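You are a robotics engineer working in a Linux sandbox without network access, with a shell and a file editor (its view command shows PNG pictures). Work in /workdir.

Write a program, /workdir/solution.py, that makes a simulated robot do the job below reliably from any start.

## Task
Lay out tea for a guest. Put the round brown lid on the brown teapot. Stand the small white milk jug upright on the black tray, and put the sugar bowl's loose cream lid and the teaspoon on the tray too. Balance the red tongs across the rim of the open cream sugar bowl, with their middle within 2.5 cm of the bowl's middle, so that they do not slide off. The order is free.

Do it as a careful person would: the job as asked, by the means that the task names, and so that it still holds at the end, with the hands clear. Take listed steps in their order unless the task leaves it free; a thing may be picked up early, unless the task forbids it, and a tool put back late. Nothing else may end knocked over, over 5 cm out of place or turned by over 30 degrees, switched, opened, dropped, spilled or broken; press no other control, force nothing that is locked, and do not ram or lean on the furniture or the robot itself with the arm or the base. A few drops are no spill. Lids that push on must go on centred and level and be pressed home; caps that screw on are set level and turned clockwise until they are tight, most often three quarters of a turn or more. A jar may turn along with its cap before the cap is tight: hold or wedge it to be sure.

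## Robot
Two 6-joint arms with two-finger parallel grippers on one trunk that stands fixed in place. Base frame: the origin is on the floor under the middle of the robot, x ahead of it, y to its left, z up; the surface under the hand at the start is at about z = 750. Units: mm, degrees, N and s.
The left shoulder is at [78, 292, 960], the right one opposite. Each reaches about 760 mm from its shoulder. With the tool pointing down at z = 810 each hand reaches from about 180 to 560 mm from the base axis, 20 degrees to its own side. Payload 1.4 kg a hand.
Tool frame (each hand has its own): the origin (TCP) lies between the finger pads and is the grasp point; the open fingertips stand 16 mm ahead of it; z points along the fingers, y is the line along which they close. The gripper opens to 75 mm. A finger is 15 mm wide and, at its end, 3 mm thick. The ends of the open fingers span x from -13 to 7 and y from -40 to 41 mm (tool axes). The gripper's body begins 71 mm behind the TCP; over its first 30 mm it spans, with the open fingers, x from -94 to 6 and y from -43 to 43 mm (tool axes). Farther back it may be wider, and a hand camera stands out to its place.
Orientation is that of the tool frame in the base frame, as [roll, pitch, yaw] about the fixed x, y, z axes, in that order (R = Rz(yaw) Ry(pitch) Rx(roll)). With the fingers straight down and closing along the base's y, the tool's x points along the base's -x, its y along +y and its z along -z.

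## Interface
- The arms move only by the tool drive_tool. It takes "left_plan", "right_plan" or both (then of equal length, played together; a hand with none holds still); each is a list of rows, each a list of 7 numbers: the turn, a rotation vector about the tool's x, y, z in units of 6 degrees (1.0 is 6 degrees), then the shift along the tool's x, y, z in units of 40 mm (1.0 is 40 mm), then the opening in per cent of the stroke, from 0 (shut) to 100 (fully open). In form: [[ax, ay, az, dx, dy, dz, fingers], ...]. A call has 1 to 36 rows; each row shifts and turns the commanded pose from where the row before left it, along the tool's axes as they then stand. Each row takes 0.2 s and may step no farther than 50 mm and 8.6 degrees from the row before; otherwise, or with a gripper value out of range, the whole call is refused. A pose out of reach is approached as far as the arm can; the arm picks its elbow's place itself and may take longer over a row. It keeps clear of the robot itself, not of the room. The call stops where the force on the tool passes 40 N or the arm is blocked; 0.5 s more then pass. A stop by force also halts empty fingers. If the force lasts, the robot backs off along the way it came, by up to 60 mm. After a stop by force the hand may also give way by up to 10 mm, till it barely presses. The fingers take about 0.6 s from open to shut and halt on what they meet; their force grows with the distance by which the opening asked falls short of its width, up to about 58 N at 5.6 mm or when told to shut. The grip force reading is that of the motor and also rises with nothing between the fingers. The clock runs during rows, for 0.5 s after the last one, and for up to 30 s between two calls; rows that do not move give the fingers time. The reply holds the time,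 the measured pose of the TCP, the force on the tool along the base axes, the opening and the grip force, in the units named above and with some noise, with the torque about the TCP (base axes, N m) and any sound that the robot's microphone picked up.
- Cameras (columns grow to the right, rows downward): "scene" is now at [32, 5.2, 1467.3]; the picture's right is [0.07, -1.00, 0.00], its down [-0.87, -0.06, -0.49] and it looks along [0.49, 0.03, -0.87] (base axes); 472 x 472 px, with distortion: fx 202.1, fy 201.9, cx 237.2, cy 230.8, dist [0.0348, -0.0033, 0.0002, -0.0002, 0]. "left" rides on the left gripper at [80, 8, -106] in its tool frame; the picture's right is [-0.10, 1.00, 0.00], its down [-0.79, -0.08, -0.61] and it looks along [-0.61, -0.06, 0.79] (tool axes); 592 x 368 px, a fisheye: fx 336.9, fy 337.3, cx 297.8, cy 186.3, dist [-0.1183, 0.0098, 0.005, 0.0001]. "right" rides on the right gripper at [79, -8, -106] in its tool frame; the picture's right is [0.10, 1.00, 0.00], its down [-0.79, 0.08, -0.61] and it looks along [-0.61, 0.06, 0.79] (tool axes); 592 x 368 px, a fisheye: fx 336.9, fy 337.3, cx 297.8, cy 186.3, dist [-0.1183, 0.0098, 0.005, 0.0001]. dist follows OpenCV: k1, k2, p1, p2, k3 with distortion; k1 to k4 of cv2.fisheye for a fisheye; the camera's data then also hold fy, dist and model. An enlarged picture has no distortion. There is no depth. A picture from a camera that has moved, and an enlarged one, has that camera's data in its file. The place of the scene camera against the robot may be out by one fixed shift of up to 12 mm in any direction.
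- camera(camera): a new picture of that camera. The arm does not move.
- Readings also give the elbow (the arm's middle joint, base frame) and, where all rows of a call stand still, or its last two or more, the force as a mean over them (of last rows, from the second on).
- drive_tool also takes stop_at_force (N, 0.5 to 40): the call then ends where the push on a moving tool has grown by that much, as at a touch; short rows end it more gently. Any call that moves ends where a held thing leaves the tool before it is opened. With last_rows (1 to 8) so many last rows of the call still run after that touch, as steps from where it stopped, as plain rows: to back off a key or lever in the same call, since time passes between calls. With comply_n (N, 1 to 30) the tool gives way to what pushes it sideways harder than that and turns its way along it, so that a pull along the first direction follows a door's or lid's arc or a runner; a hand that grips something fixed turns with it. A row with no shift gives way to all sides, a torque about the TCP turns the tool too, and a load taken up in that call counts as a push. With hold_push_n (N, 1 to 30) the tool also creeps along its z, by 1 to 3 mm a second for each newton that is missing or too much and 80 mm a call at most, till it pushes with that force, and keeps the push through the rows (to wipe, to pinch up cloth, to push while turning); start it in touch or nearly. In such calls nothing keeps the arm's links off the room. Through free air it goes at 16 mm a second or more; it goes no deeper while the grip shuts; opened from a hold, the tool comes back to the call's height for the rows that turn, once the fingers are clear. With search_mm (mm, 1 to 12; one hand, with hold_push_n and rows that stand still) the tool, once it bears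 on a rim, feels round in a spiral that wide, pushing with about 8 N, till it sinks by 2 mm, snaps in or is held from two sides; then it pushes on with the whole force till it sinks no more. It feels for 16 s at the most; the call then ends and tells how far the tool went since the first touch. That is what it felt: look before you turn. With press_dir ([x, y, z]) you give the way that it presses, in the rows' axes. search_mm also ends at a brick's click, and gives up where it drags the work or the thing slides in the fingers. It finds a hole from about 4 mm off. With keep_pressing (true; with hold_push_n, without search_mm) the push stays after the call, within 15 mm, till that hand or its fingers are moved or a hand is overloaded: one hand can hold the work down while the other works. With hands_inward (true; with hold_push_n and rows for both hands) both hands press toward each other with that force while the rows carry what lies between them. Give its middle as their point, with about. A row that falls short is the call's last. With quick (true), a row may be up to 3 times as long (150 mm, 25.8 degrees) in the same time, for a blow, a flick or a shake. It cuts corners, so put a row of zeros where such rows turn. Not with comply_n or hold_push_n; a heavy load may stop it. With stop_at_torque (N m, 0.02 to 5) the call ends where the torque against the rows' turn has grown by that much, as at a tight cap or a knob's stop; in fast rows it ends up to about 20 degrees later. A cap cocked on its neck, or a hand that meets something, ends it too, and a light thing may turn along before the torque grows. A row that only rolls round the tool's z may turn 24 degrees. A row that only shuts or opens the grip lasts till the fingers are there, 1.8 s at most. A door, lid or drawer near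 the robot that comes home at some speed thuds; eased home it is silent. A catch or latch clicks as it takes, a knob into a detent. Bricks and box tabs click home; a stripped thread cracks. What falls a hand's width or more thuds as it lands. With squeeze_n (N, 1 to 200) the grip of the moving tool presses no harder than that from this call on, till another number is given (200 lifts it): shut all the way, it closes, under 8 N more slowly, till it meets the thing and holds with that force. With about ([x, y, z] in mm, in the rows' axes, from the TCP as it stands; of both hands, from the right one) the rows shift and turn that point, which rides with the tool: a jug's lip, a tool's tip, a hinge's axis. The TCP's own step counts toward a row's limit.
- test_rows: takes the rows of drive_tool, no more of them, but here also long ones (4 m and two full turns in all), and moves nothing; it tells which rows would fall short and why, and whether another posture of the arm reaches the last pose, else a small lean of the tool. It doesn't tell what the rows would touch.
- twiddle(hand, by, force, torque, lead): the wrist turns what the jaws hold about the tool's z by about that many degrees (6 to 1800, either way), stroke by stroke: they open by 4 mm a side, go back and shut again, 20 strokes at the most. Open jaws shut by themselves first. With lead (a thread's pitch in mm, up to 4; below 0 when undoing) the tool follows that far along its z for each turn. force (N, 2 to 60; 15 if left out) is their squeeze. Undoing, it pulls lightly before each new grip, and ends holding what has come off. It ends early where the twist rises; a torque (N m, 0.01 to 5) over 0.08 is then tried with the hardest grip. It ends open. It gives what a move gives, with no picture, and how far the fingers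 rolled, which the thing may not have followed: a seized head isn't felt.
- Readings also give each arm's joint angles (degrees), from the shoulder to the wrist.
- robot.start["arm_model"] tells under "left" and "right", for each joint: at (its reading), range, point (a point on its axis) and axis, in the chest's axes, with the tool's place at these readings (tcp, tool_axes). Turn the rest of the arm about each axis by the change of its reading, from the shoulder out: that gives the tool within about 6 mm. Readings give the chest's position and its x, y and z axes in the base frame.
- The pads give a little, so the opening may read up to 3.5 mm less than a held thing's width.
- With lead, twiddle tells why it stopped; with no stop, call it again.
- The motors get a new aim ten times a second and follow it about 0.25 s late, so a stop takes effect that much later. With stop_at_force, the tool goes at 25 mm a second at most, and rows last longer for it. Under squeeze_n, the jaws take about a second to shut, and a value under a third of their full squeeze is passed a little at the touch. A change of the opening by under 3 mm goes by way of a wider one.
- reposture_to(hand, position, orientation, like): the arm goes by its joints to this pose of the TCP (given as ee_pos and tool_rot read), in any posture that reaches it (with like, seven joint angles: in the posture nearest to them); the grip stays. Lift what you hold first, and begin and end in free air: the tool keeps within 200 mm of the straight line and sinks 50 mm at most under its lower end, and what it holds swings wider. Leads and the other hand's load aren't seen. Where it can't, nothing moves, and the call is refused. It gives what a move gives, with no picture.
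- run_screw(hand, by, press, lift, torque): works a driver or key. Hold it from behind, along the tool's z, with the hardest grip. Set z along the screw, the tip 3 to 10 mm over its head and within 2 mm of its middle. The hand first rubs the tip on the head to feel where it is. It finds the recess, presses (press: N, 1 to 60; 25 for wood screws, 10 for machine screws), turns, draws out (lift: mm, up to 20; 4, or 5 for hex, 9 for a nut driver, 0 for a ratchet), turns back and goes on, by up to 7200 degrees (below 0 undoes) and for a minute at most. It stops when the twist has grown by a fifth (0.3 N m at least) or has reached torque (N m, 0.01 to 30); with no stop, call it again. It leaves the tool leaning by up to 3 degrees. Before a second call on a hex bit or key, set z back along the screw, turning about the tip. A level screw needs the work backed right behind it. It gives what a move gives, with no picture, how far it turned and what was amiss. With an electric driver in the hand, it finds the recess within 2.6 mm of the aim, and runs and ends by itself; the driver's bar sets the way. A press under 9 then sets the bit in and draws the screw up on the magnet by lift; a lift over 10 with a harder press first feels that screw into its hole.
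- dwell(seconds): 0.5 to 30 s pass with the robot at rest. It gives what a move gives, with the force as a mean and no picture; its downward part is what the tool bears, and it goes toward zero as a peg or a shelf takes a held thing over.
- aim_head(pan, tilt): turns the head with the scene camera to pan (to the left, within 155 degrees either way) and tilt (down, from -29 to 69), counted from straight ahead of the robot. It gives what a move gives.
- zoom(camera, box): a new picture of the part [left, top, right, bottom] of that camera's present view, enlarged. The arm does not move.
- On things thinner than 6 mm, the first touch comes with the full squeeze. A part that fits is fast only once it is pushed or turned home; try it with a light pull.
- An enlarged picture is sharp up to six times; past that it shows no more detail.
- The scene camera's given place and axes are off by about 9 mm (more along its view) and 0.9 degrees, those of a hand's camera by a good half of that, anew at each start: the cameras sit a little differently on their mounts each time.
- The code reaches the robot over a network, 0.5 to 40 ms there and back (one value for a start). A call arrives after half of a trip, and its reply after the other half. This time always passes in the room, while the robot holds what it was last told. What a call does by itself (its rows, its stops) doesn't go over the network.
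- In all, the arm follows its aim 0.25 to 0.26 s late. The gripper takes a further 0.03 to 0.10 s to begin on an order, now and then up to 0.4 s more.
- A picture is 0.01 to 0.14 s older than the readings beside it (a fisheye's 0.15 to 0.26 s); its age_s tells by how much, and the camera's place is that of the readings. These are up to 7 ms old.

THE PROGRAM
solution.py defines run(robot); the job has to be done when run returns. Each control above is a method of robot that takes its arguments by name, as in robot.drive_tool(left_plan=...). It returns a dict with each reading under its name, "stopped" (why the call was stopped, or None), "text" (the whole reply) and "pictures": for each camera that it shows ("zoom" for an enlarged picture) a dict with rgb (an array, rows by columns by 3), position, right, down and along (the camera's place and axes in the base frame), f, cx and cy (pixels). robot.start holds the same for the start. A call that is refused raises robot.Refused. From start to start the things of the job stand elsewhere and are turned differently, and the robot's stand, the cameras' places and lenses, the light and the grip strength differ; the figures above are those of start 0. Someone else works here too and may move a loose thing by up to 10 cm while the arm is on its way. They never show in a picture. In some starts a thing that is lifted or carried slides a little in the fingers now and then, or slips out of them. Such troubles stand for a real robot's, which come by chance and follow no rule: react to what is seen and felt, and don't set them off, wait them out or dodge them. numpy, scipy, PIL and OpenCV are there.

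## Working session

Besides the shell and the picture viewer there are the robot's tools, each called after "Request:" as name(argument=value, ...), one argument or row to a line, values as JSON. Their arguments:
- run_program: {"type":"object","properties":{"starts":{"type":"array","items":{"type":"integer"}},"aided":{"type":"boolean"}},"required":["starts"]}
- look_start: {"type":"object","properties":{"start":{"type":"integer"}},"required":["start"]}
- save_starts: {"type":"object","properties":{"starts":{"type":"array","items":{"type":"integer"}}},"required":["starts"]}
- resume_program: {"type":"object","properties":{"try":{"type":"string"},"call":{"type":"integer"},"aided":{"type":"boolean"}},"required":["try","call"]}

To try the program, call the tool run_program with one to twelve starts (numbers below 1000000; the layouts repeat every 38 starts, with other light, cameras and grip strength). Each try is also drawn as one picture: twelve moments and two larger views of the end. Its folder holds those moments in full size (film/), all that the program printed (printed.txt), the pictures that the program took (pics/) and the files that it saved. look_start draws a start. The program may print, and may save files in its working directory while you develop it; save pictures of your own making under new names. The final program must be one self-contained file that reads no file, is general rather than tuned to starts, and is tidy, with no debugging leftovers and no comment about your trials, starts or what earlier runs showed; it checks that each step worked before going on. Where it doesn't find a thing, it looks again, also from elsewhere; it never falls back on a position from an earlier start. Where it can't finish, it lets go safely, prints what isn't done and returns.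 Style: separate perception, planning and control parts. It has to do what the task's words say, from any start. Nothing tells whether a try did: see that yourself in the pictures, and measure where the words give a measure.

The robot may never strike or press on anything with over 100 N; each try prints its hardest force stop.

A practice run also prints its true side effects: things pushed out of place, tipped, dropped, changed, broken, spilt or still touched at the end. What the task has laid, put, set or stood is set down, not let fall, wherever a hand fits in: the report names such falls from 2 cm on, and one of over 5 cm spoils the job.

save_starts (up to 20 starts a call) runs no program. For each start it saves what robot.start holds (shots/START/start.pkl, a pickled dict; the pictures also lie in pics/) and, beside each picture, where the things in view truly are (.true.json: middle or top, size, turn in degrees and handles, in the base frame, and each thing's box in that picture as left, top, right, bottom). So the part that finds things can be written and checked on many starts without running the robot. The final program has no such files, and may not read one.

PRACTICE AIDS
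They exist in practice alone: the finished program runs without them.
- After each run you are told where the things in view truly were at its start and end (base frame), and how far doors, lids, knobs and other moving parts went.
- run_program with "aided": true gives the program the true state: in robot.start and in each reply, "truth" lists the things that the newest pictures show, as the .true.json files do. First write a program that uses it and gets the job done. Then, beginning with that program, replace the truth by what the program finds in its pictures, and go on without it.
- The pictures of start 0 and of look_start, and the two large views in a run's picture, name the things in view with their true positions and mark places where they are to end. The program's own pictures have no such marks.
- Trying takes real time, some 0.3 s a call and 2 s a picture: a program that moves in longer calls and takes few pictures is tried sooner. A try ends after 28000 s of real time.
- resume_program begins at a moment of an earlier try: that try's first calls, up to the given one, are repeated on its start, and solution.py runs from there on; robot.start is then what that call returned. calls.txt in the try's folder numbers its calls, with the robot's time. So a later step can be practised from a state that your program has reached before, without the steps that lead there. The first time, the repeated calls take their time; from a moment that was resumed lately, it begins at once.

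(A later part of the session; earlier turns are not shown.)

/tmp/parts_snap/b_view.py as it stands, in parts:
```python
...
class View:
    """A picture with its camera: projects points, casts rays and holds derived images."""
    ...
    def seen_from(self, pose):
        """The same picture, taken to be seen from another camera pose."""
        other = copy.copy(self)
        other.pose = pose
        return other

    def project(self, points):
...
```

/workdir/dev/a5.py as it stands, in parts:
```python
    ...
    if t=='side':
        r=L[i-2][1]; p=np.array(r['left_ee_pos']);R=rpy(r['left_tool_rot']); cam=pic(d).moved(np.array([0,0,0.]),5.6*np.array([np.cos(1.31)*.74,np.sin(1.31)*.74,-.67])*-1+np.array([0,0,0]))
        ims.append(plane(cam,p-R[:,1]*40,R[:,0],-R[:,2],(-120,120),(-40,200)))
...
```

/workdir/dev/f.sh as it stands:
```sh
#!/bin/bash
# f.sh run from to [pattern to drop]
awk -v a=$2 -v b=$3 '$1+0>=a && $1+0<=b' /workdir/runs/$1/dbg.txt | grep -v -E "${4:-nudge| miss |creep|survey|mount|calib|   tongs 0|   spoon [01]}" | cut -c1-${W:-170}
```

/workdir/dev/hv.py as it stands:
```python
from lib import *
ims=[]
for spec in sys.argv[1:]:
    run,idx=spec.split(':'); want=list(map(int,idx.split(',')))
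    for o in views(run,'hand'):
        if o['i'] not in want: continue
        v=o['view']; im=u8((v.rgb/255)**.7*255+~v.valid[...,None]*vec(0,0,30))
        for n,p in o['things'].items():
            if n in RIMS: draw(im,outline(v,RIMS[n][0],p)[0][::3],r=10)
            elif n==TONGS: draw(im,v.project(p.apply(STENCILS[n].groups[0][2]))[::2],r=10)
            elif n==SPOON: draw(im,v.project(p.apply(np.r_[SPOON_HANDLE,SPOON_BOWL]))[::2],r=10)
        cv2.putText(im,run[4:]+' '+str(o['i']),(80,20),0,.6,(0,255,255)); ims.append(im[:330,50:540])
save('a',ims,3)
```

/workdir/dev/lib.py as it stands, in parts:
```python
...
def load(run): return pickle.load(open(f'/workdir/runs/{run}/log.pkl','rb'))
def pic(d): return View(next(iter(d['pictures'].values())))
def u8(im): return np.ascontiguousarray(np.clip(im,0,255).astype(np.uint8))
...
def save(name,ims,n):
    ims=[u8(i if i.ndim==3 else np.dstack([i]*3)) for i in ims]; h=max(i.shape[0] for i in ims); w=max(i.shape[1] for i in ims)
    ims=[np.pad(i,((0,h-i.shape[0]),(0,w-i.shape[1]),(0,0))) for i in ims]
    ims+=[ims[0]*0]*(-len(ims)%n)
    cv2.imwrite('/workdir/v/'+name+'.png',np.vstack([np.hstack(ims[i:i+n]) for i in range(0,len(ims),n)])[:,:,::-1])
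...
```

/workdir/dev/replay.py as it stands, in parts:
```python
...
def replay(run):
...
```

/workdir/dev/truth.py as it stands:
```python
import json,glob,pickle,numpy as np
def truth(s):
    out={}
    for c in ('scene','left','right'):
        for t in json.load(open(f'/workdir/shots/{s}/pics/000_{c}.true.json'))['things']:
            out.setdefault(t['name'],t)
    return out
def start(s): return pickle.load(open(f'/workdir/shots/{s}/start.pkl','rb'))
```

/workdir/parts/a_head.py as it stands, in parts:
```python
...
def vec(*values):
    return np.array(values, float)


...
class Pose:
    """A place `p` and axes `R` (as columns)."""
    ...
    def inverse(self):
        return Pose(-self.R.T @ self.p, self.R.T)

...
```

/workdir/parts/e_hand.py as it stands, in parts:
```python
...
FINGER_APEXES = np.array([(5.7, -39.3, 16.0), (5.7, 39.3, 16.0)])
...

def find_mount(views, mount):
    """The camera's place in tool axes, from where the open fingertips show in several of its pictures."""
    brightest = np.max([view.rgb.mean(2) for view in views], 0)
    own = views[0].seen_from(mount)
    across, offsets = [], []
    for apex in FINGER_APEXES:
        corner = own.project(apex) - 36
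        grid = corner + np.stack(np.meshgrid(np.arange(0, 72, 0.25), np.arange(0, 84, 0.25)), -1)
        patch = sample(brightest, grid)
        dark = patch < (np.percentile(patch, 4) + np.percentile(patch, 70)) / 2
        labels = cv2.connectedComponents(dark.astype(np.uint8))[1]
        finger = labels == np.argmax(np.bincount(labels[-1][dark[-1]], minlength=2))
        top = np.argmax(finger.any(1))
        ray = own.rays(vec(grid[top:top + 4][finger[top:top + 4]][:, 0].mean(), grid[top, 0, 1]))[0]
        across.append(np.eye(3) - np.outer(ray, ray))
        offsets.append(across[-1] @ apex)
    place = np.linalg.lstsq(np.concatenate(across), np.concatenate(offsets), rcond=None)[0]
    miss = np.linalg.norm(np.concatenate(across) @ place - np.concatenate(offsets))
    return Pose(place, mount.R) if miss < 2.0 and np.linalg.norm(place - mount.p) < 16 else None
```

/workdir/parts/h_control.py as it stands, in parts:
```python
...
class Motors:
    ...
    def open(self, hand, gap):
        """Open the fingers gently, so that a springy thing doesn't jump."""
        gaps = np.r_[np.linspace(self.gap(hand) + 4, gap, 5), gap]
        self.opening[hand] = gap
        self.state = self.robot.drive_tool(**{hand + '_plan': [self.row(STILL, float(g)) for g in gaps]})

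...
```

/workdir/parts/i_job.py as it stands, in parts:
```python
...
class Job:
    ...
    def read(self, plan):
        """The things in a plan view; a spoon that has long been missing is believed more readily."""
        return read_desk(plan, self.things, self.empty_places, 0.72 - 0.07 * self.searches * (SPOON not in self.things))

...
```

Request:
run_program(
  starts=[31,33,34,36,0,3,10,11,12,13],
  aided=true,
)

```text
start 31: the program ran to its end; ended at 438 s after 463 calls; force stops 0; side effects: none; picture: runs/020_start31/film.png
truly, at the start (base frame, mm): teapot lid middle [497.0, 289.0, 770.0], turned -99.0 degrees; teapot middle [636.0, 264.0, 797.0], turned -94.0 degrees; milk jug middle [493.0, -50.0, 800.0], turned 174.0 degrees; tea tray top [410.0, -270.0, 755.0], turned -90.0 degrees; sugar bowl lid middle [629.0, -73.0, 768.0], turned -32.0 degrees; teaspoon middle [471.0, 78.0, 757.0], turned 80.0 degrees; tongs middle [366.0, 420.0, 765.0], turned -90.0 degrees; sugar bowl middle [297.0, 210.0, 782.0], turned 3.0 degrees; leather tray middle [410.0, -270.0, 761.0], turned -90.0 degrees; top desk drawer middle [459.0, 80.0, 613.0], slid to 0.0 (shut 0.0, open 360.0)
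truly, at the end (base frame, mm): teapot lid middle [638.0, 260.0, 854.0], turned -103.0 degrees; teapot middle [636.0, 264.0, 797.0], turned -94.0 degrees; milk jug middle [386.0, -350.0, 805.0], turned -173.0 degrees; tea tray top [410.0, -270.0, 755.0], turned -90.0 degrees; sugar bowl lid middle [448.0, -190.0, 773.0], turned -67.0 degrees; teaspoon middle [373.0, -206.0, 762.0], turned 99.0 degrees; tongs middle [288.0, 209.0, 824.0], turned 140.0 degrees; sugar bowl middle [297.0, 210.0, 782.0], turned 3.0 degrees; leather tray middle [410.0, -270.0, 761.0], turned -90.0 degrees; tea bag middle [547.0, -510.0, 760.0]
truly, parts that move: top desk drawer slides from 0 (shut) to 360 (open) mm: 0 at the start, 0 to 0 on the way, 0 at the end; kettle lid turns from 0 (shut) to 80 (open) degrees: 0 at the start, 0 to 0 on the way, 0 at the end; kettle switch turns from 0 (shut) to 14 (open) degrees: 0 at the start, 0 to 0 on the way, 0 at the end; kettle lid button slides from 0 (shut) to 3 (open) mm: -0 at the start, -0 to -0 on the way, -0 at the end; desk light switch rocker turns from -7 (shut) to 7 (open) degrees: 7 at the start, 7 to 7 on the way, 7 at the end; middle desk drawer slides from 0 (shut) to 360 (open) mm: 0 at the start, 0 to 0 on the way, 0 at the end; earbud case lid turns from 0 (shut) to 100 (open) degrees: -0 at the start, -0 to -0 on the way, -0 at the end
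Moving the teaspoon: something is in its place.
Tea is laid out.

start 33: the program ran to its end; ended at 391 s after 410 calls; force stops 0; side effects: none; picture: runs/020_start33/film.png
truly, at the start (base frame, mm): teapot lid middle [643.0, 282.0, 770.0], turned -13.0 degrees; teapot middle [710.0, 479.0, 797.0], turned -10.0 degrees; milk jug middle [608.0, -10.0, 800.0], turned 0.0 degrees; tea tray top [415.0, -266.0, 755.0], turned 93.0 degrees; sugar bowl lid middle [706.0, 108.0, 768.0], turned 139.0 degrees; teaspoon middle [447.0, -51.0, 757.0], turned 17.0 degrees; tongs middle [553.0, 276.0, 765.0], turned -90.0 degrees; sugar bowl middle [473.0, 135.0, 782.0], turned 99.0 degrees; leather tray middle [415.0, -266.0, 761.0], turned 93.0 degrees
truly, at the end (base frame, mm): teapot lid middle [714.0, 478.0, 854.0], turned 14.0 degrees; teapot middle [710.0, 479.0, 797.0], turned -10.0 degrees; milk jug middle [441.0, -343.0, 805.0], turned -17.0 degrees; tea tray top [415.0, -266.0, 755.0], turned 93.0 degrees; sugar bowl lid middle [395.0, -171.0, 773.0], turned 127.0 degrees; teaspoon middle [415.0, -238.0, 762.0], turned 9.0 degrees; tongs middle [472.0, 140.0, 824.0], turned -22.0 degrees; sugar bowl middle [473.0, 135.0, 782.0], turned 99.0 degrees; leather tray middle [415.0, -266.0, 761.0], turned 93.0 degrees; tea bag middle [597.0, -460.0, 760.0]
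truly, parts that move: top desk drawer slides from 0 (shut) to 360 (open) mm: 0 at the start, 0 to 0 on the way, 0 at the end; kettle lid turns from 0 (shut) to 80 (open) degrees: 0 at the start, 0 to 0 on the way, 0 at the end; kettle switch turns from 0 (shut) to 14 (open) degrees: 0 at the start, 0 to 0 on the way, 0 at the end; kettle lid button slides from 0 (shut) to 3 (open) mm: -0 at the start, -0 to -0 on the way, -0 at the end; earbud case lid turns from 0 (shut) to 100 (open) degrees: -0 at the start, -0 to -0 on the way, -0 at the end; middle desk drawer slides from 0 (shut) to 360 (open) mm: 0 at the start, 0 to 0 on the way, 0 at the end
Moving the sugar bowl lid: the sugar bowl lid is not where it was.
Tea is laid out.

start 34: the program ran to its end; ended at 354 s after 362 calls; force stops 0; side effects: none; picture: runs/020_start34/film.png
truly, at the start (base frame, mm): teapot lid middle [566.0, 141.0, 770.0], turned -125.0 degrees; teapot middle [632.0, 341.0, 797.0], turned -83.0 degrees; milk jug middle [576.0, -42.0, 800.0], turned 22.0 degrees; tea tray top [400.0, -335.0, 755.0], turned 85.0 degrees; sugar bowl lid middle [687.0, 109.0, 768.0], turned 120.0 degrees; teaspoon middle [385.0, -77.0, 757.0], turned 41.0 degrees; tongs middle [345.0, 250.0, 765.0], turned -90.0 degrees; sugar bowl middle [386.0, 61.0, 782.0], turned 155.0 degrees; leather tray middle [400.0, -335.0, 761.0], turned 85.0 degrees
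truly, at the end (base frame, mm): teapot lid middle [631.0, 340.0, 854.0], turned -104.0 degrees; teapot middle [632.0, 341.0, 797.0], turned -83.0 degrees; milk jug middle [416.0, -421.0, 805.0], turned -23.0 degrees; tea tray top [400.0, -335.0, 755.0], turned 85.0 degrees; sugar bowl lid middle [370.0, -250.0, 773.0], turned 99.0 degrees; teaspoon middle [399.0, -333.0, 762.0], turned 16.0 degrees; tongs middle [389.0, 63.0, 824.0], turned -35.0 degrees; sugar bowl middle [386.0, 61.0, 782.0], turned 155.0 degrees; leather tray middle [400.0, -335.0, 761.0], turned 85.0 degrees
truly, parts that move: top desk drawer slides from 0 (shut) to 360 (open) mm: 0 at the start, 0 to 0 on the way, 0 at the end; kettle lid turns from 0 (shut) to 80 (open) degrees: 0 at the start, 0 to 0 on the way, 0 at the end; kettle switch turns from 0 (shut) to 14 (open) degrees: 0 at the start, 0 to 0 on the way, 0 at the end; desk light switch rocker turns from -7 (shut) to 7 (open) degrees: 7 at the start, 7 to 7 on the way, 7 at the end; kettle lid button slides from 0 (shut) to 3 (open) mm: -0 at the start, -0 to -0 on the way, -0 at the end; earbud case lid turns from 0 (shut) to 100 (open) degrees: -0 at the start, -0 to -0 on the way, -0 at the end; middle desk drawer slides from 0 (shut) to 360 (open) mm: 0 at the start, 0 to 0 on the way, 0 at the end
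Tea is laid out.

start 36: the program ran to its end; ended at 421 s after 440 calls; force stops 0; side effects: none; picture: runs/020_start36/film.png
truly, at the start (base frame, mm): teapot lid middle [548.0, 226.0, 770.0], turned -8.0 degrees; teapot middle [596.0, 405.0, 797.0], turned -94.0 degrees; milk jug middle [600.0, 53.0, 800.0], turned -132.0 degrees; tea tray top [476.0, -190.0, 755.0], turned 90.0 degrees; sugar bowl lid middle [689.0, 197.0, 768.0], turned 155.0 degrees; teaspoon middle [324.0, 56.0, 757.0], turned -75.0 degrees; tongs middle [403.0, 445.0, 765.0], turned -90.0 degrees; sugar bowl middle [409.0, 242.0, 782.0], turned -130.0 degrees; leather tray middle [476.0, -190.0, 761.0], turned 90.0 degrees; top desk drawer middle [509.0, 130.0, 613.0], slid to 0.0 (shut 0.0, open 360.0)
truly, at the end (base frame, mm): teapot lid middle [598.0, 402.0, 854.0], turned 52.0 degrees; teapot middle [596.0, 405.0, 797.0], turned -94.0 degrees; milk jug middle [503.0, -268.0, 805.0], turned -172.0 degrees; tea tray top [476.0, -190.0, 755.0], turned 90.0 degrees; sugar bowl lid middle [467.0, -105.0, 773.0], turned 96.0 degrees; teaspoon middle [487.0, -207.0, 762.0], turned -148.0 degrees; tongs middle [400.0, 238.0, 824.0], turned 170.0 degrees; sugar bowl middle [409.0, 242.0, 782.0], turned -130.0 degrees; tea bag middle [597.0, -460.0, 760.0]
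truly, parts that move: top desk drawer slides from 0 (shut) to 360 (open) mm: 0 at the start, 0 to 0 on the way, 0 at the end; kettle lid turns from 0 (shut) to 80 (open) degrees: 0 at the start, 0 to 0 on the way, 0 at the end; kettle switch turns from 0 (shut) to 14 (open) degrees: 0 at the start, 0 to 0 on the way, 0 at the end; kettle lid button slides from 0 (shut) to 3 (open) mm: -0 at the start, -0 to -0 on the way, -0 at the end; earbud case lid turns from 0 (shut) to 100 (open) degrees: -0 at the start, -0 to -0 on the way, -0 at the end; middle desk drawer slides from 0 (shut) to 360 (open) mm: 0 at the start, 0 to 0 on the way, 0 at the end; desk light switch rocker turns from -7 (shut) to 7 (open) degrees: 7 at the start, 7 to 7 on the way, 7 at the end
Moving the teaspoon: the teaspoon is not where it was.
Moving the teaspoon: the right hand could not get there.
Tea is laid out.

start 0: the program ran to its end; ended at 364 s after 378 calls; force stops 0; side effects: none; picture: runs/020_start0/film.png
truly, at the start (base frame, mm): teapot lid middle [564.0, 174.0, 770.0], turned 173.0 degrees; teapot middle [627.0, 350.0, 797.0], turned 0.0 degrees; milk jug middle [515.0, 45.0, 800.0], turned 75.0 degrees; tea tray top [372.0, -278.0, 755.0], turned -1.0 degrees; sugar bowl lid middle [650.0, 69.0, 768.0], turned -95.0 degrees; teaspoon middle [332.0, -50.0, 757.0], turned 14.0 degrees; tongs middle [341.0, 410.0, 765.0], turned -90.0 degrees; sugar bowl middle [426.0, 232.0, 782.0], turned 124.0 degrees; leather tray middle [372.0, -278.0, 761.0], turned -1.0 degrees; top desk drawer middle [459.0, 80.0, 613.0], slid to 0.0 (shut 0.0, open 360.0)
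truly, at the end (base frame, mm): teapot lid middle [632.0, 351.0, 854.0], turned 142.0 degrees; teapot middle [627.0, 350.0, 797.0], turned 0.0 degrees; milk jug middle [420.0, -308.0, 805.0], turned -7.0 degrees; tea tray top [372.0, -278.0, 755.0], turned -1.0 degrees; sugar bowl lid middle [280.0, -227.0, 773.0], turned -172.0 degrees; teaspoon middle [385.0, -256.0, 762.0], turned 7.0 degrees; tongs middle [413.0, 228.0, 824.0], turned 169.0 degrees; sugar bowl middle [426.0, 232.0, 782.0], turned 125.0 degrees; leather tray middle [372.0, -278.0, 761.0], turned -1.0 degrees; tea bag middle [547.0, -510.0, 760.0]
truly, parts that move: top desk drawer slides from 0 (shut) to 360 (open) mm: 0 at the start, 0 to 0 on the way, 0 at the end; kettle lid turns from 0 (shut) to 80 (open) degrees: 0 at the start, 0 to 0 on the way, 0 at the end; kettle switch turns from 0 (shut) to 14 (open) degrees: 0 at the start, 0 to 0 on the way, 0 at the end; desk light switch rocker turns from -7 (shut) to 7 (open) degrees: 7 at the start, 7 to 7 on the way, 7 at the end; kettle lid button slides from 0 (shut) to 3 (open) mm: -0 at the start, -0 to -0 on the way, -0 at the end; earbud case lid turns from 0 (shut) to 100 (open) degrees: -0 at the start, -0 to -0 on the way, -0 at the end; middle desk drawer slides from 0 (shut) to 360 (open) mm: 0 at the start, 0 to 0 on the way, 0 at the end
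Moving the sugar bowl lid: the sugar bowl lid is not where it was.
Tea is laid out.

start 3: the program ran to its end; ended at 615 s after 624 calls; force stops 0; side effects: none; picture: runs/020_start3/film.png
truly, at the start (base frame, mm): teapot lid middle [552.0, 225.0, 770.0], turned 73.0 degrees; teapot middle [679.0, 453.0, 797.0], turned 180.0 degrees; milk jug middle [558.0, -60.0, 800.0], turned 0.0 degrees; tea tray top [410.0, -270.0, 755.0], turned -90.0 degrees; sugar bowl lid middle [567.0, 121.0, 768.0], turned 11.0 degrees; teaspoon middle [400.0, 59.0, 757.0], turned -12.0 degrees; tongs middle [346.0, 349.0, 765.0], turned -90.0 degrees; sugar bowl middle [429.0, 190.0, 782.0], turned 102.0 degrees; leather tray middle [410.0, -270.0, 761.0], turned -90.0 degrees; top desk drawer middle [459.0, 80.0, 613.0], slid to 0.0 (shut 0.0, open 360.0)
truly, at the end (base frame, mm): teapot lid middle [565.0, 223.0, 770.0], turned 17.0 degrees; teapot middle [679.0, 453.0, 797.0], turned 180.0 degrees; milk jug middle [430.0, -347.0, 805.0], turned -15.0 degrees; tea tray top [410.0, -270.0, 755.0], turned -90.0 degrees; sugar bowl lid middle [372.0, -191.0, 773.0], turned -56.0 degrees; teaspoon middle [434.0, -265.0, 762.0], turned 27.0 degrees; tongs middle [421.0, 185.0, 824.0], turned 164.0 degrees; sugar bowl middle [429.0, 190.0, 782.0], turned 102.0 degrees; leather tray middle [410.0, -270.0, 761.0], turned -90.0 degrees; tea bag middle [547.0, -510.0, 760.0]
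truly, parts that move: top desk drawer slides from 0 (shut) to 360 (open) mm: 0 at the start, 0 to 0 on the way, 0 at the end; kettle lid turns from 0 (shut) to 80 (open) degrees: 0 at the start, 0 to 0 on the way, 0 at the end; kettle switch turns from 0 (shut) to 14 (open) degrees: 0 at the start, 0 to 0 on the way, 0 at the end; desk light switch rocker turns from -7 (shut) to 7 (open) degrees: 7 at the start, 7 to 7 on the way, 7 at the end; kettle lid button slides from 0 (shut) to 3 (open) mm: -0 at the start, -0 to -0 on the way, -0 at the end; earbud case lid turns from 0 (shut) to 100 (open) degrees: -0 at the start, -0 to -0 on the way, -0 at the end; middle desk drawer slides from 0 (shut) to 360 (open) mm: 0 at the start, 0 to 0 on the way, 0 at the end
Moving the teapot lid: the teapot is not where it was.
Moving the teapot lid: the teapot is not where it was.
Moving the teapot lid: the teapot is not where it was.
Moving the teapot lid: the teapot is not where it was.
Moving the teapot lid: the teapot is not where it was.
Not done: the lid is not on the teapot.

start 10: the program ran to its end; ended at 392 s after 395 calls; force stops 0; side effects: none; picture: runs/020_start10/film.png
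truly, at the start (base frame, mm): teapot lid middle [576.0, 179.0, 770.0], turned 115.0 degrees; teapot middle [577.0, 350.0, 797.0], turned 0.0 degrees; milk jug middle [538.0, -68.0, 800.0], turned 94.0 degrees; tea tray top [332.0, -256.0, 755.0], turned 97.0 degrees; sugar bowl lid middle [535.0, 68.0, 768.0], turned -79.0 degrees; teaspoon middle [404.0, 21.0, 757.0], turned 93.0 degrees; tongs middle [379.0, 464.0, 765.0], turned -90.0 degrees; sugar bowl middle [312.0, 206.0, 782.0], turned 9.0 degrees; leather tray middle [332.0, -256.0, 761.0], turned 97.0 degrees; top desk drawer middle [409.0, 80.0, 613.0], slid to 0.0 (shut 0.0, open 360.0); stoneware cup middle [719.0, 275.0, 785.0], turned 44.0 degrees; stoneware cup middle [719.0, 187.0, 785.0], turned 111.0 degrees
truly, at the end (base frame, mm): teapot lid middle [581.0, 352.0, 854.0], turned 134.0 degrees; teapot middle [577.0, 350.0, 797.0], turned 0.0 degrees; milk jug middle [359.0, -331.0, 805.0], turned 13.0 degrees; tea tray top [332.0, -257.0, 755.0], turned 97.0 degrees; sugar bowl lid middle [310.0, -181.0, 773.0], turned -115.0 degrees; teaspoon middle [337.0, -272.0, 762.0], turned 2.0 degrees; tongs middle [303.0, 202.0, 824.0], turned 161.0 degrees; sugar bowl middle [312.0, 206.0, 782.0], turned 9.0 degrees; leather tray middle [332.0, -257.0, 761.0], turned 97.0 degrees; tea bag middle [497.0, -510.0, 760.0]; tea bag middle [560.0, -508.0, 760.0]; bamboo dish middle [560.0, -508.0, 757.0], turned -89.0 degrees; mobile phone middle [563.0, 579.0, 755.0], turned -84.0 degrees
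truly, parts that move: top desk drawer slides from 0 (shut) to 360 (open) mm: 0 at the start, 0 to 0 on the way, 0 at the end; kettle lid turns from 0 (shut) to 80 (open) degrees: 0 at the start, 0 to 0 on the way, 0 at the end; kettle lid button slides from 0 (shut) to 3 (open) mm: -0 at the start, -0 to -0 on the way, -0 at the end; kettle switch turns from 0 (shut) to 14 (open) degrees: 0 at the start, 0 to 0 on the way, 0 at the end; desk light switch rocker turns from -7 (shut) to 7 (open) degrees: 7 at the start, 7 to 7 on the way, 7 at the end; earbud case lid turns from 0 (shut) to 100 (open) degrees: -0 at the start, -0 to -0 on the way, -0 at the end; middle desk drawer slides from 0 (shut) to 360 (open) mm: 0 at the start, 0 to 0 on the way, 0 at the end
Tea is laid out.

start 11: the program ran to its end; ended at 397 s after 408 calls; force stops 0; side effects: none; picture: runs/020_start11/film.png
truly, at the start (base frame, mm): teapot lid middle [560.0, 196.0, 770.0], turned 8.0 degrees; teapot middle [577.0, 350.0, 797.0], turned 0.0 degrees; milk jug middle [562.0, -59.0, 800.0], turned -14.0 degrees; tea tray top [290.0, -322.0, 755.0], turned 88.0 degrees; sugar bowl lid middle [552.0, 86.0, 768.0], turned 95.0 degrees; teaspoon middle [247.0, 47.0, 757.0], turned -49.0 degrees; tongs middle [394.0, 277.0, 765.0], turned -90.0 degrees; sugar bowl middle [417.0, 127.0, 782.0], turned 173.0 degrees; leather tray middle [290.0, -322.0, 761.0], turned 88.0 degrees; top desk drawer middle [409.0, 80.0, 613.0], slid to 0.0 (shut 0.0, open 360.0); stoneware cup middle [718.0, 187.0, 785.0], turned 111.0 degrees; stoneware cup middle [719.0, 275.0, 785.0], turned 44.0 degrees; kettle lid middle [763.0, 77.0, 896.0], turned to 0.0 degrees (shut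 0.0, open 80.0)
truly, at the end (base frame, mm): teapot lid middle [579.0, 352.0, 854.0], turned 25.0 degrees; teapot middle [577.0, 350.0, 797.0], turned 0.0 degrees; milk jug middle [329.0, -426.0, 805.0], turned 29.0 degrees; tea tray top [289.0, -328.0, 755.0], turned 88.0 degrees; sugar bowl lid middle [266.0, -249.0, 773.0], turned 79.0 degrees; teaspoon middle [298.0, -349.0, 762.0], turned 174.0 degrees; tongs middle [412.0, 123.0, 824.0], turned 154.0 degrees; sugar bowl middle [417.0, 127.0, 782.0], turned 173.0 degrees; leather tray middle [289.0, -328.0, 761.0], turned 88.0 degrees; tea bag middle [497.0, -510.0, 760.0]; tea bag middle [560.0, -508.0, 760.0]; bamboo dish middle [560.0, -508.0, 757.0], turned -89.0 degrees; mobile phone middle [563.0, 579.0, 755.0], turned -84.0 degrees
truly, parts that move: top desk drawer slides from 0 (shut) to 360 (open) mm: 0 at the start, 0 to 0 on the way, 0 at the end; kettle lid turns from 0 (shut) to 80 (open) degrees: 0 at the start, 0 to 0 on the way, 0 at the end; kettle switch turns from 0 (shut) to 14 (open) degrees: 0 at the start, 0 to 0 on the way, 0 at the end; kettle lid button slides from 0 (shut) to 3 (open) mm: -0 at the start, -0 to -0 on the way, -0 at the end; desk light switch rocker turns from -7 (shut) to 7 (open) degrees: 7 at the start, 7 to 7 on the way, 7 at the end; earbud case lid turns from 0 (shut) to 100 (open) degrees: -0 at the start, -0 to -0 on the way, -0 at the end; middle desk drawer slides from 0 (shut) to 360 (open) mm: 0 at the start, 0 to 0 on the way, 0 at the end
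Moving the teaspoon: the teaspoon is not in the hand (0 mm between the fingers).
Tea is laid out.

start 12: the program ran to its end; ended at 377 s after 402 calls; force stops 0; side effects: none; picture: runs/020_start12/film.png
truly, at the start (base frame, mm): teapot lid middle [512.0, 322.0, 770.0], turned -48.0 degrees; teapot middle [704.0, 439.0, 797.0], turned -6.0 degrees; milk jug middle [545.0, -44.0, 800.0], turned -2.0 degrees; tea tray top [410.0, -270.0, 755.0], turned -90.0 degrees; sugar bowl lid middle [643.0, 61.0, 768.0], turned -82.0 degrees; teaspoon middle [336.0, -37.0, 757.0], turned 144.0 degrees; tongs middle [372.0, 368.0, 765.0], turned -90.0 degrees; sugar bowl middle [327.0, 174.0, 782.0], turned 158.0 degrees; leather tray middle [410.0, -270.0, 761.0], turned -90.0 degrees; top desk drawer middle [459.0, 80.0, 613.0], slid to 0.0 (shut 0.0, open 360.0)
truly, at the end (base frame, mm): teapot lid middle [709.0, 438.0, 854.0], turned -37.0 degrees; teapot middle [704.0, 439.0, 797.0], turned -6.0 degrees; milk jug middle [442.0, -356.0, 805.0], turned -40.0 degrees; tea tray top [410.0, -270.0, 755.0], turned -90.0 degrees; sugar bowl lid middle [375.0, -191.0, 773.0], turned -117.0 degrees; teaspoon middle [426.0, -270.0, 762.0], turned -153.0 degrees; tongs middle [329.0, 178.0, 824.0], turned -24.0 degrees; sugar bowl middle [327.0, 174.0, 782.0], turned 158.0 degrees; leather tray middle [410.0, -270.0, 761.0], turned -90.0 degrees; tea bag middle [547.0, -510.0, 760.0]
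truly, parts that move: top desk drawer slides from 0 (shut) to 360 (open) mm: 0 at the start, 0 to 0 on the way, 0 at the end; kettle lid turns from 0 (shut) to 80 (open) degrees: 0 at the start, 0 to 0 on the way, 0 at the end; kettle switch turns from 0 (shut) to 14 (open) degrees: 0 at the start, 0 to 0 on the way, 0 at the end; desk light switch rocker turns from -7 (shut) to 7 (open) degrees: 7 at the start, 7 to 7 on the way, 7 at the end; kettle lid button slides from 0 (shut) to 3 (open) mm: -0 at the start, -0 to -0 on the way, -0 at the end; middle desk drawer slides from 0 (shut) to 360 (open) mm: 0 at the start, 0 to 0 on the way, 0 at the end; earbud case lid turns from 0 (shut) to 100 (open) degrees: -0 at the start, -0 to -0 on the way, -0 at the end
Tea is laid out.

start 13: the program ran to its end; ended at 699 s after 707 calls; force stops 0; side effects: sugar bowl lid was let fall 4 cm into its place; picture: runs/020_start13/film.png
truly, at the start (base frame, mm): teapot lid middle [522.0, 265.0, 770.0], turned -160.0 degrees; teapot middle [643.0, 306.0, 797.0], turned 90.0 degrees; milk jug middle [608.0, -60.0, 800.0], turned -47.0 degrees; tea tray top [410.0, -320.0, 755.0], turned -90.0 degrees; sugar bowl lid middle [645.0, 116.0, 768.0], turned -139.0 degrees; teaspoon middle [410.0, -54.0, 757.0], turned -100.0 degrees; tongs middle [444.0, 329.0, 765.0], turned -90.0 degrees; sugar bowl middle [391.0, 135.0, 782.0], turned -16.0 degrees; leather tray middle [410.0, -320.0, 761.0], turned -90.0 degrees; mobile phone middle [613.0, 529.0, 755.0], turned -84.0 degrees
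truly, at the end (base frame, mm): teapot lid middle [641.0, 308.0, 854.0], turned -156.0 degrees; teapot middle [643.0, 306.0, 797.0], turned 90.0 degrees; milk jug middle [448.0, -410.0, 805.0], turned -35.0 degrees; tea tray top [410.0, -320.0, 755.0], turned -90.0 degrees; sugar bowl lid middle [551.0, 83.0, 768.0], turned -173.0 degrees; teaspoon middle [425.0, -300.0, 762.0], turned 176.0 degrees; tongs middle [387.0, 129.0, 824.0], turned 142.0 degrees; sugar bowl middle [395.0, 135.0, 782.0], turned -24.0 degrees; leather tray middle [410.0, -320.0, 761.0], turned -90.0 degrees; tea bag middle [547.0, -560.0, 760.0]
truly, parts that move: top desk drawer slides from 0 (shut) to 360 (open) mm: 0 at the start, 0 to 0 on the way, 0 at the end; kettle lid turns from 0 (shut) to 80 (open) degrees: 0 at the start, 0 to 0 on the way, 0 at the end; kettle switch turns from 0 (shut) to 14 (open) degrees: 0 at the start, 0 to 0 on the way, 0 at the end; desk light switch rocker turns from -7 (shut) to 7 (open) degrees: 7 at the start, 7 to 7 on the way, 7 at the end; kettle lid button slides from 0 (shut) to 3 (open) mm: -0 at the start, -0 to -0 on the way, -0 at the end; earbud case lid turns from 0 (shut) to 100 (open) degrees: -0 at the start, -0 to -0 on the way, -0 at the end; middle desk drawer slides from 0 (shut) to 360 (open) mm: 0 at the start, 0 to 0 on the way, 0 at the end
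Moving the sugar bowl lid: the tray is not where it was.
Moving the sugar bowl lid: the tray is not where it was.
Moving the sugar bowl lid: the tray is not where it was.
Moving the sugar bowl lid: the tray is not where it was.
Moving the sugar bowl lid: the sugar bowl lid is not in the hand (0 mm between the fingers).
Moving the milk jug: the milk jug is not in the hand (31 mm between the fingers).
Not done: the sugar bowl's lid is not on the tray.
```

```bash
cd /workdir && (python3 -c "
import sys; sys.path.insert(0,'dev')
from replay import replay
replay('020_start3')" >/dev/null & python3 -c "
import sys; sys.path.insert(0,'dev')
from replay import replay
replay('020_start13')" > /dev/null & wait); W=140 dev/f.sh 020_start3 0 140 "nudge|TRUE|   tongs 0|   spoon [01]|survey"; grep -E "locate teapot [0-9]" runs/020_start3/dbg.txt; grep survey runs/020_start3/dbg.txt | head -3 | grep -o "'teapot': [^]]*"; echo; W=140 dev/f.sh 020_start13 0 999 "nudge|TRUE|   tongs 0|   spoon [01]|survey|locate|gap|pad at|tray 0 0"
```

```text
21 18.6 mount [-10.88  -0.99  -0.43]
31 33.3 mount [-2.26  1.3   1.26]
31 33.3 calib {'left': 13, 'right': 10} [-4.35 -0.77  1.11 -0.   -1.52 -0.85] [ 0.29 -0.54  0.21 -1.42  0.94  1.78  0.23  0.1   0.39 -0.49 -
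40 33.3 MOVE teapot lid left 4.67 True 50.0 [554.23 233.91 789.43] [686.29 458.04 834.  ]
47 50.7   locate teapot lid 0.85 [ 0.06 -2.   -0.01] [-0.01  0.  ]
54 55.6   locate teapot lid 0.82 [-0.15 -0.52  0.13] [-0.   -0.01]
58 58.5 pad at [-0.66  1.02 10.32] 750.12
59 60.2 gap 18.9
68 66.2   held 0.75 [ 2.28 -0.14  8.32] tilt [-0.02 -5.05  0.05]
68 66.2 carry 4.83 [686.29 458.04 834.  ] 85.72
71 73.1   held 0.64 [ 2.62 -0.38  7.82] tilt [ 0.4  1.  -0.4]
71 73.1   locate teapot 0.39 [-4.16  5.2   4.18] [0. 0.]
71 73.1 SETBACK the teapot is not where it was
74 75.6 carry 1.8 [559.34 228.21 750.  ] 0.0
77 82.2   held 0.81 [ 0.48 -0.29  9.29] tilt [-0.46  4.43  0.51]
87 89.7   touch 0.19
105 102.6 MOVE teapot lid left 4.73 True 45.0 [556.3  230.64 790.07] [686.29 458.07 834.  ]
112 116.8   locate teapot lid 0.77 [-0.22 -0.73 -0.6 ] [-0. -0.]
118 121.0   locate teapot lid 0.87 [ 0.26 -0.42 -0.03] [-0.01 -0.  ]
128 128.3 pad at [-0.22  0.45  9.02] 749.37
129 130.2 gap 18.7
138 136.2   held 0.81 [ 0.6  -0.17  8.21] tilt [-0.32  0.13  0.32]
138 136.2 carry 3.85 [686.29 458.07 834.  ] 86.35
71 73.1   locate teapot 0.39 [-4.16  5.2   4.18] [0. 0.]
141 143.2   locate teapot 0.41 [-4.63  4.5   3.86] [ 0.   -0.01]
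204 209.7   locate teapot 0.44 [-16.27   2.47   9.41] [0. 0.]
269 276.5   locate teapot 0.44 [-6.37  2.99  5.17] [ 0.01 -0.01]
335 343.2   locate teapot 0.26 [-11.28   4.24   6.41] [0. 0.]
'teapot': [686.3, 458.0, 750.0, 180.0
'teapot': [686.3, 458.1, 750.0, 180.0
'teapot': [686.3, 458.0, 750.0, 180.0

21 19.3 mount None
31 34.4 mount [-1.09  0.33 -6.15]
31 34.4 calib {'left': 13, 'right': 12} [-22.08 -21.64   3.87  -0.18   0.04   1.12] [-0.48 -1.21  0.01  3.9   0.42  0.49  0.19  0.13  0.69 -
41 49.7 mount None
41 49.7 calib {'left': 24, 'right': 12} [-22.42 -23.89   5.38   0.03   0.11   1.22] [-0.2  -1.42 -0.02  4.23 -0.04  0.04  0.28  0.16  0.66 -
50 49.7 MOVE teapot lid left 1.77 True 35.0 [507.34 258.14 791.19] [634.36 304.88 834.  ]
79 83.4   held 0.75 [ 0.69 -6.9  11.93] tilt [-0.58 -0.45  0.41]
79 83.4 carry 1.73 [634.36 304.88 834.  ] 89.93
82 90.3   held 0.77 [ 1.78 -6.78 12.51] tilt [ 0.49 -1.66 -0.32]
88 94.8   held 0.82 [ 0.25 -6.69 12.73] tilt [ 0.2   2.33 -0.13]
97 101.9   lid above -1.25
101 104.4   held 0.8 [ 0.88 -6.61 12.  ] tilt [-1.03 -0.31  0.73]
113 113.8   lid above -8.32
121 120.5   check lid 0.76 0.67 0.62 2.05
136 128.8 MOVE sugar bowl lid left 4.74 True 40.0 [633.47 112.12 787.66] [ 375.42 -253.11  755.  ]
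168 163.9   held 0.76 [ 0.64 -6.57  9.1 ] tilt [ 0.49  0.29 -0.42]
168 163.9 carry 3.53 [ 375.42 -253.11  755.  ] 12.08
171 171.2   held 0.92 [ 0.98 -6.3   7.41] tilt [ 0.09  0.93 -0.06]
171 171.2   tray 1 1
171 171.2   tray 9 0
171 171.2 SETBACK the tray is not where it was
174 173.7 carry 2.53 [639.84 111.22 750.  ] 0.0
177 180.5   held 0.78 [-0.2  -6.97  9.69] tilt [-0.45  0.19  0.4 ]
185 186.8   touch 7.43
203 198.6 MOVE sugar bowl lid left 4.88 True 40.0 [629.64 115.04 787.66] [ 375.42 -253.33  755.  ]
231 230.2   held 0.76 [ 0.59 -6.33 10.49] tilt [ 0.3   0.69 -0.25]
231 230.2 carry 3.08 [ 375.42 -253.33  755.  ] 11.46
234 237.5   held 0.93 [ 1.01 -6.22  8.52] tilt [-0.15  0.36  0.14]
234 237.5   tray 1 1
234 237.5   tray 9 0
234 237.5 SETBACK the tray is not where it was
238 240.9 carry 2.68 [635.92 116.41 750.  ] 0.0
241 247.7   held 0.81 [ 0.13 -6.91 10.59] tilt [-0.48 -0.41  0.42]
251 255.4   touch 6.3
270 268.0 MOVE sugar bowl lid left 5.59 True 45.0 [628.06 118.83 787.07] [ 375.42 -253.33  755.  ]
299 301.1   held 0.63 [ 1.08 -6.06  5.91] tilt [ 0.52 -1.03 -0.52]
299 301.1 carry 2.55 [ 375.42 -253.33  755.  ] 3.73
302 308.4   held 0.9 [-0.18 -6.16  5.89] tilt [-0.37  2.06  0.4 ]
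302 308.4   tray 3 3
302 308.4   tray 10 0
302 308.4 SETBACK the tray is not where it was
306 311.9 carry 4.07 [634.   122.66 750.  ] 8.19
309 318.9   held 0.68 [-0.48 -6.46  7.05] tilt [ 0.02 -0.4  -0.03]
320 327.4   touch 6.54
339 340.6 MOVE sugar bowl lid left 7.05 True 45.0 [623.06 128.5  787.07] [ 375.42 -253.11  755.  ]
371 376.4   held 0.73 [-0.57 -6.3   6.7 ] tilt [ 0.36  1.04 -0.37]
371 376.4 carry 4.44 [ 375.42 -253.11  755.  ] 26.19
374 384.1   held 0.88 [-0.22 -6.34  5.46] tilt [ 0.06 -0.05 -0.06]
374 384.1   tray 2 2
374 384.1   tray 9 0
374 384.1 SETBACK the tray is not where it was
382 390.5 carry 4.18 [629.36 125.29 750.  ] 3.76
385 397.7   held 0.73 [-1.27 -6.77  7.26] tilt [-0.13  1.77  0.15]
398 407.7   touch 7.55
417 420.1 MOVE sugar bowl lid left 8.61 True 40.0 [619.18 131.   787.66] [ 375.42 -253.33  755.  ]
447 453.9   held 0.76 [-0.39 -6.58 10.87] tilt [-0.02  0.73  0.01]
447 453.9 carry 3.27 [ 375.42 -253.33  755.  ] 11.34
448 457.0       stop: stopped in row 11 (left hand): the held thing left the tool; the commanded pose is now the measured one
448 457.0 SETBACK the sugar bowl lid is not in the hand (0 mm between the fingers)
464 465.7 MOVE teaspoon right 2.14 True 10.0 [406.3  -64.42 767.85] [ 412.85 -312.23  755.  ]
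495 502.3 carry 2.01 [ 412.85 -312.23  755.  ] 18.22
498 509.0   tray 9 9
498 509.0   tray 2 2
511 518.6   touch -3.55
528 528.5 MOVE milk jug right 4.98 True 40.0 [588.46 -51.77 835.66] [ 432.77 -392.    755.  ]
560 563.2   held 0.62 [ 1.17  0.82 14.16] tilt [ 0.79  9.31 -0.76]
560 563.2 carry 2.72 [ 432.77 -392.    755.  ] 24.24
561 566.4       stop: stopped in row 11 (right hand): the held thing left the tool; the commanded pose is now the measured one
561 566.4 SETBACK the milk jug is not in the hand (31 mm between the fingers)
577 575.4 MOVE milk jug right 3.88 True 40.0 [ 596.04 -121.41  835.66] [ 414.59 -411.98  755.  ]
607 608.4   held 0.59 [-4.03 -0.16  9.38] tilt [-0.13  0.23  0.11]
607 608.4 carry 2.44 [ 414.59 -411.98  755.  ] 15.64
610 615.5   held 0.55 [-4.48 -1.27  9.91] tilt [-0.32  0.11  0.27]
610 615.5   tray 3 3
610 615.5   tray 4 4
624 626.5   touch -1.14
642 636.8 MOVE tongs left 2.41 True 5.0 [425.31 322.68 773.96] [384.22 129.04 809.  ]
673 670.3   held [-1. -1.  3.] 0.02
673 670.3 carry 1.43 [384.22 129.04 809.  ] 64.26
676 677.5   held [0. 0. 1.] 0.05
689 688.0   touch 1.25
```

```bash
cd /workdir && python3 dev/hv.py 020_start3:71,141,204,269,335 020_start13:171 && cp v/a.png v/b.png && python3 - <<'E'
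import sys; sys.path.insert(0,'dev')
from lib import *
L=load('020_start13')
P=[pic(d) for k,d in L[:42] if k=='camera' and d['args']['camera']=='left']
print(len(P))
ims=[u8((p.rgb/255)**.6*255)[90:300,150:450] for p in P]+[u8((np.max([p.rgb for p in P[:3]],0)/255)**.6*255)[90:300,150:450],u8((np.max([p.rgb for p in P],0)/255)**.6*255)[90:300,150:450]]
save('a',ims,4)
E
```

```text
6
```

View /workdir/v/b.png

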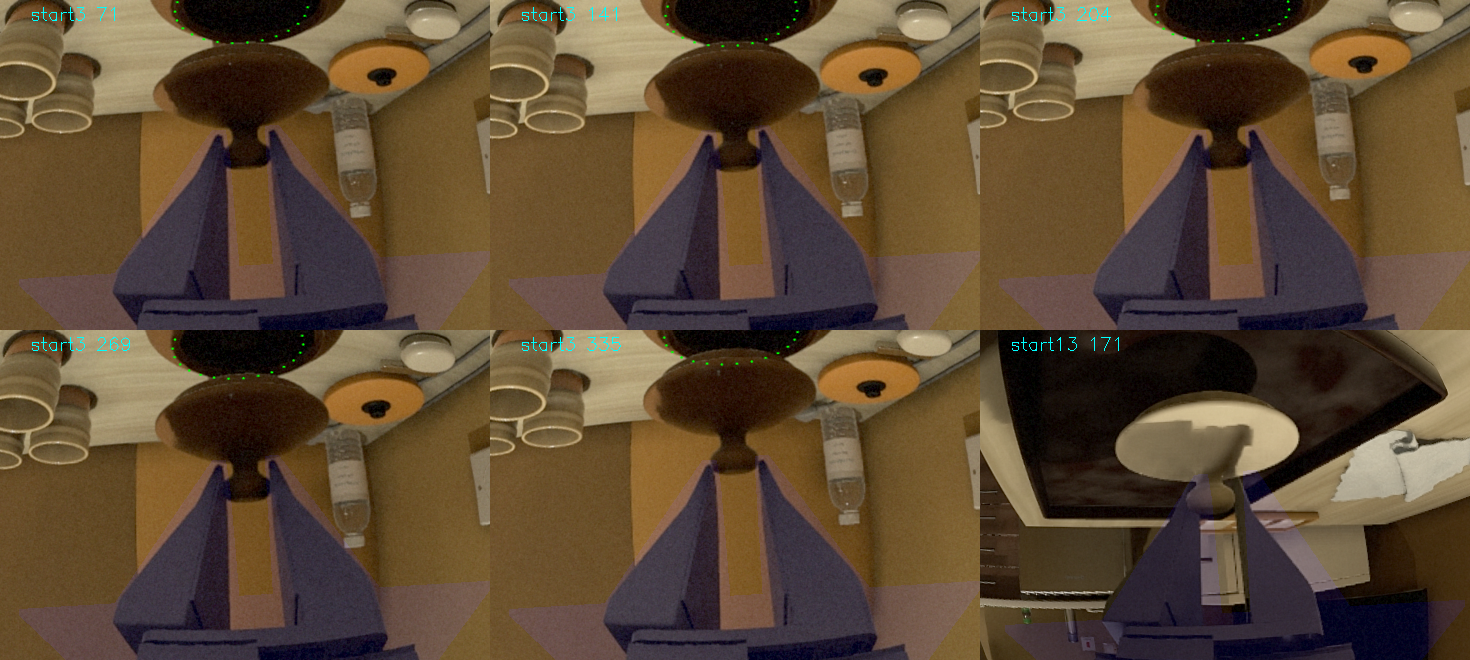

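View /workdir/v/a.png

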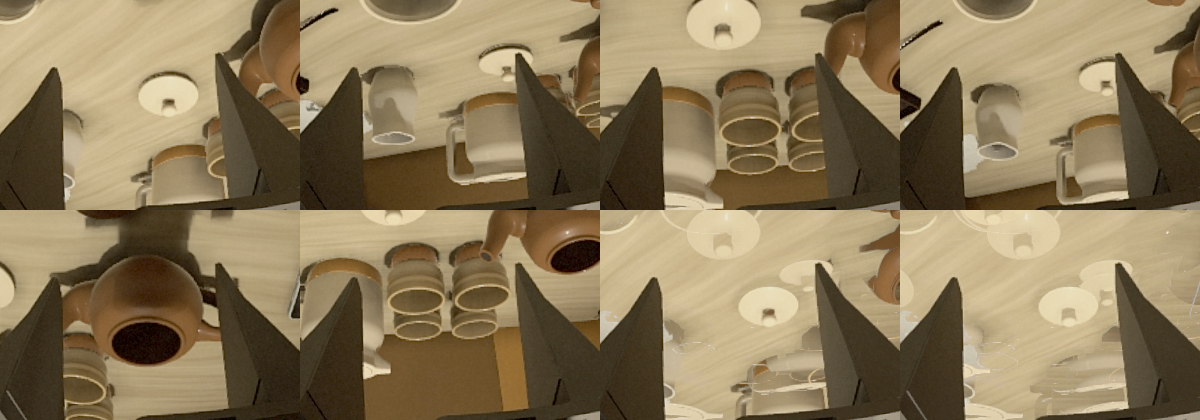

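```bash
cd /workdir && for r in runs/018* runs/020*; do echo $r $(grep -m1 "MOVE teapot lid" $r/dbg.txt | awk '{print $9}') $(grep -E "locate teapot [0-9]" $r/dbg.txt | head -4 | sed 's/.*teapot //; s/\] .*/]/; s/  */ /g') $(grep "lid above" $r/dbg.txt | awk '{print $5}'); done; grep -h mount runs/018*/dbg.txt runs/020*/dbg.txt | awk '{$1=$2=$3=""; printf "%s;", $0}'; python3 - <<'E'
import sys; sys.path.insert(0,'dev')
from lib import *
L=load('020_start13')
P=[pic(d) for k,d in L[:42] if k=='camera' and d['args']['camera']=='left']
d=L[0][1]; R=Rotation.from_euler('xyz',d['left_tool_rot'],degrees=True).as_matrix()
m=Pose(vec(*d['left_ee_pos']),R).inverse()@View(d['pictures']['left']).pose
print('\n',m.p,P[0].seen_from(m).project(FINGER_APEXES))
import inspect
src=open('parts/e_hand.py').read(); src=src[src.index('def find_mount'):].replace('    return Pose(place','    print(place-mount.p,miss)\n    return Pose(place')
exec(src); find_mount(P,m)
E
```

```text
runs/018_start15 40.0 0.8 [ 0.53 -3.1 -1.12] 0.82 [-0.1 -0.74 -0.41] -6.32
runs/018_start19 30.0 0.7 [ 0.15 2.36 -1.16] 0.68 [-1.77 -0.79 1.18] 0.68 [-1.76 -0.37 0.95] 0.67 [ 0.13 0.53 -0.43] -7.34 -7.39
runs/018_start25 35.0 0.72 [-0.2 2.12 -2.47] 0.8 [-0.69 -0.33 1.65] 0.85 [ 0.28 -1.72 0.03] -1.5 -6.31
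runs/018_start28 30.0 0.81 [-4.57 3.65 0.54] 0.76 [-0.98 -0.46 0.99] -6.46
runs/018_start5 45.0 0.8 [-4.76 -2.41 3.2 ] 0.81 [ 2.04 -0.11 -1.46] 0.82 [ 0.89 -0.06 -1.05] 0.8 [-0.96 -0.87 0.85] -2.59 -0.31 -7.47
runs/018_start6 30.0 0.62 [-3.1 5.04 -2.89] 0.72 [-0.66 -0.25 1.82] -7.01
runs/018_start7 30.0 0.85 [-2.29 4.79 0.1 ] 0.87 [-0.25 -0.29 0.29] -7.11
runs/018_start8 30.0 0.88 [-3.54 3.59 -2.14] 0.87 [-0.83 -0.01 0.86] -6.66
runs/020_start0 30.0 0.86 [-0.35 1.88 -0.41] 0.89 [-0.59 0.28 0.98] -5.82
runs/020_start10 30.0 0.85 [-1.43 4.11 -1.24] 0.83 [-0.4 -0.21 0.5 ] 0.85 [-0. -1.1 -0.24] -1.6 -6.88
runs/020_start11 30.0 0.78 [-0.41 3.56 -1.49] 0.86 [-0.76 -0.27 0.9 ] -7.02
runs/020_start12 55.0 0.7 [-16.75 1.33 6.65] 0.75 [10.46 1.84 -5.21] 0.75 [ 0.39 -1.73 -0.86] 0.73 [ 7.77 -0.33 4.87] -2.88 5.01 -11.74
runs/020_start13 35.0 0.69 [ 6.94 -2.58 4.26] 0.72 [ 0.43 -1.56 0.51] 0.75 [-0.08 -1.18 0.91] -1.25 -8.32
runs/020_start3 50.0 0.39 [-4.16 5.2 4.18] 0.41 [-4.63 4.5 3.86] 0.44 [-16.27 2.47 9.41] 0.44 [-6.37 2.99 5.17]
runs/020_start31 35.0 0.78 [-3.99 0.61 -3.12] 0.8 [ 3.61 0.33 -2.22] 0.8 [-4.78 0.09 4.17] 0.8 [ 0.86 1.14 -1.34] 2.13 1.87 -6.38
runs/020_start33 50.0 0.75 [0.16 4.02 2.82] 0.77 [ 0.74 -0.21 0.34] 0.65 [-3. -1.14 -0.82] 0.81 [ 1.72 -0.25 -0.46] -1.0 -2.14 -4.49
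runs/020_start34 35.0 0.6 [-5.27 3.03 -3. ] 0.75 [-0.76 -0.23 2.31] -7.27
runs/020_start36 30.0 0.75 [ 1.98 -1.47 -2.69] 0.74 [-0.49 -0.62 0.62] 0.76 [ 0.23 -2.07 -0.07] -0.15 -5.49
   [-0.59 -2.28 5.02];   [ 5.48 -2.06 -8.09];   [ 7.13 5.71 -4.99];   [-3.63 -1.98 -4.02];   [ 1.09 -0.88 0.46];   [-9.48 -5.28 4.88];   [ 0.79 4.5 -6.98];   [ 2.76 -1.11 3.68];   [0.66 0.62 0.83];   [-0.81 0.47 -2.79];   [-9.11 0.58 8.08];   None;   None;   [-6.27 -2.36 6.81];   [-4.11 1.01 4.09];   [-2.23 -0.41 9.89];   None;   [ 5.54 3.02 -10.39];   [-1.84 1.42 -6.06];   [ 0.35 -0.28 -3.63];   None;   [-0.67 -0.53 -0.24];   [ 0.94 -5.74 1.18];   [-5.96 -1.49 -1.53];   [ 5.29 -1.12 -0.58];   [ 7.67 6.75 -11.74];   [-9.58 -0.04 2.53];   None;   [-1.09 0.33 -6.15];   None;   [-10.88 -0.99 -0.43];   [-2.26 1.3 1.26];   [2.94 2.12 6.37];   [ 2.27 -2.71 2.53];   [0.66 0.13 2.61];   [-2.16 -1.66 1.37];   [-3.24 3.88 9.16];   [-2.86 2.84 1.64];   [-6.33 3.04 10.82];   [-2.31 -1.05 -2.24];
 [  77.14    8.2  -103.13] [[204.88 156.11]
 [387.94 141.  ]]
[  8.01   6.04 -13.03] 0.019894789079885927
```

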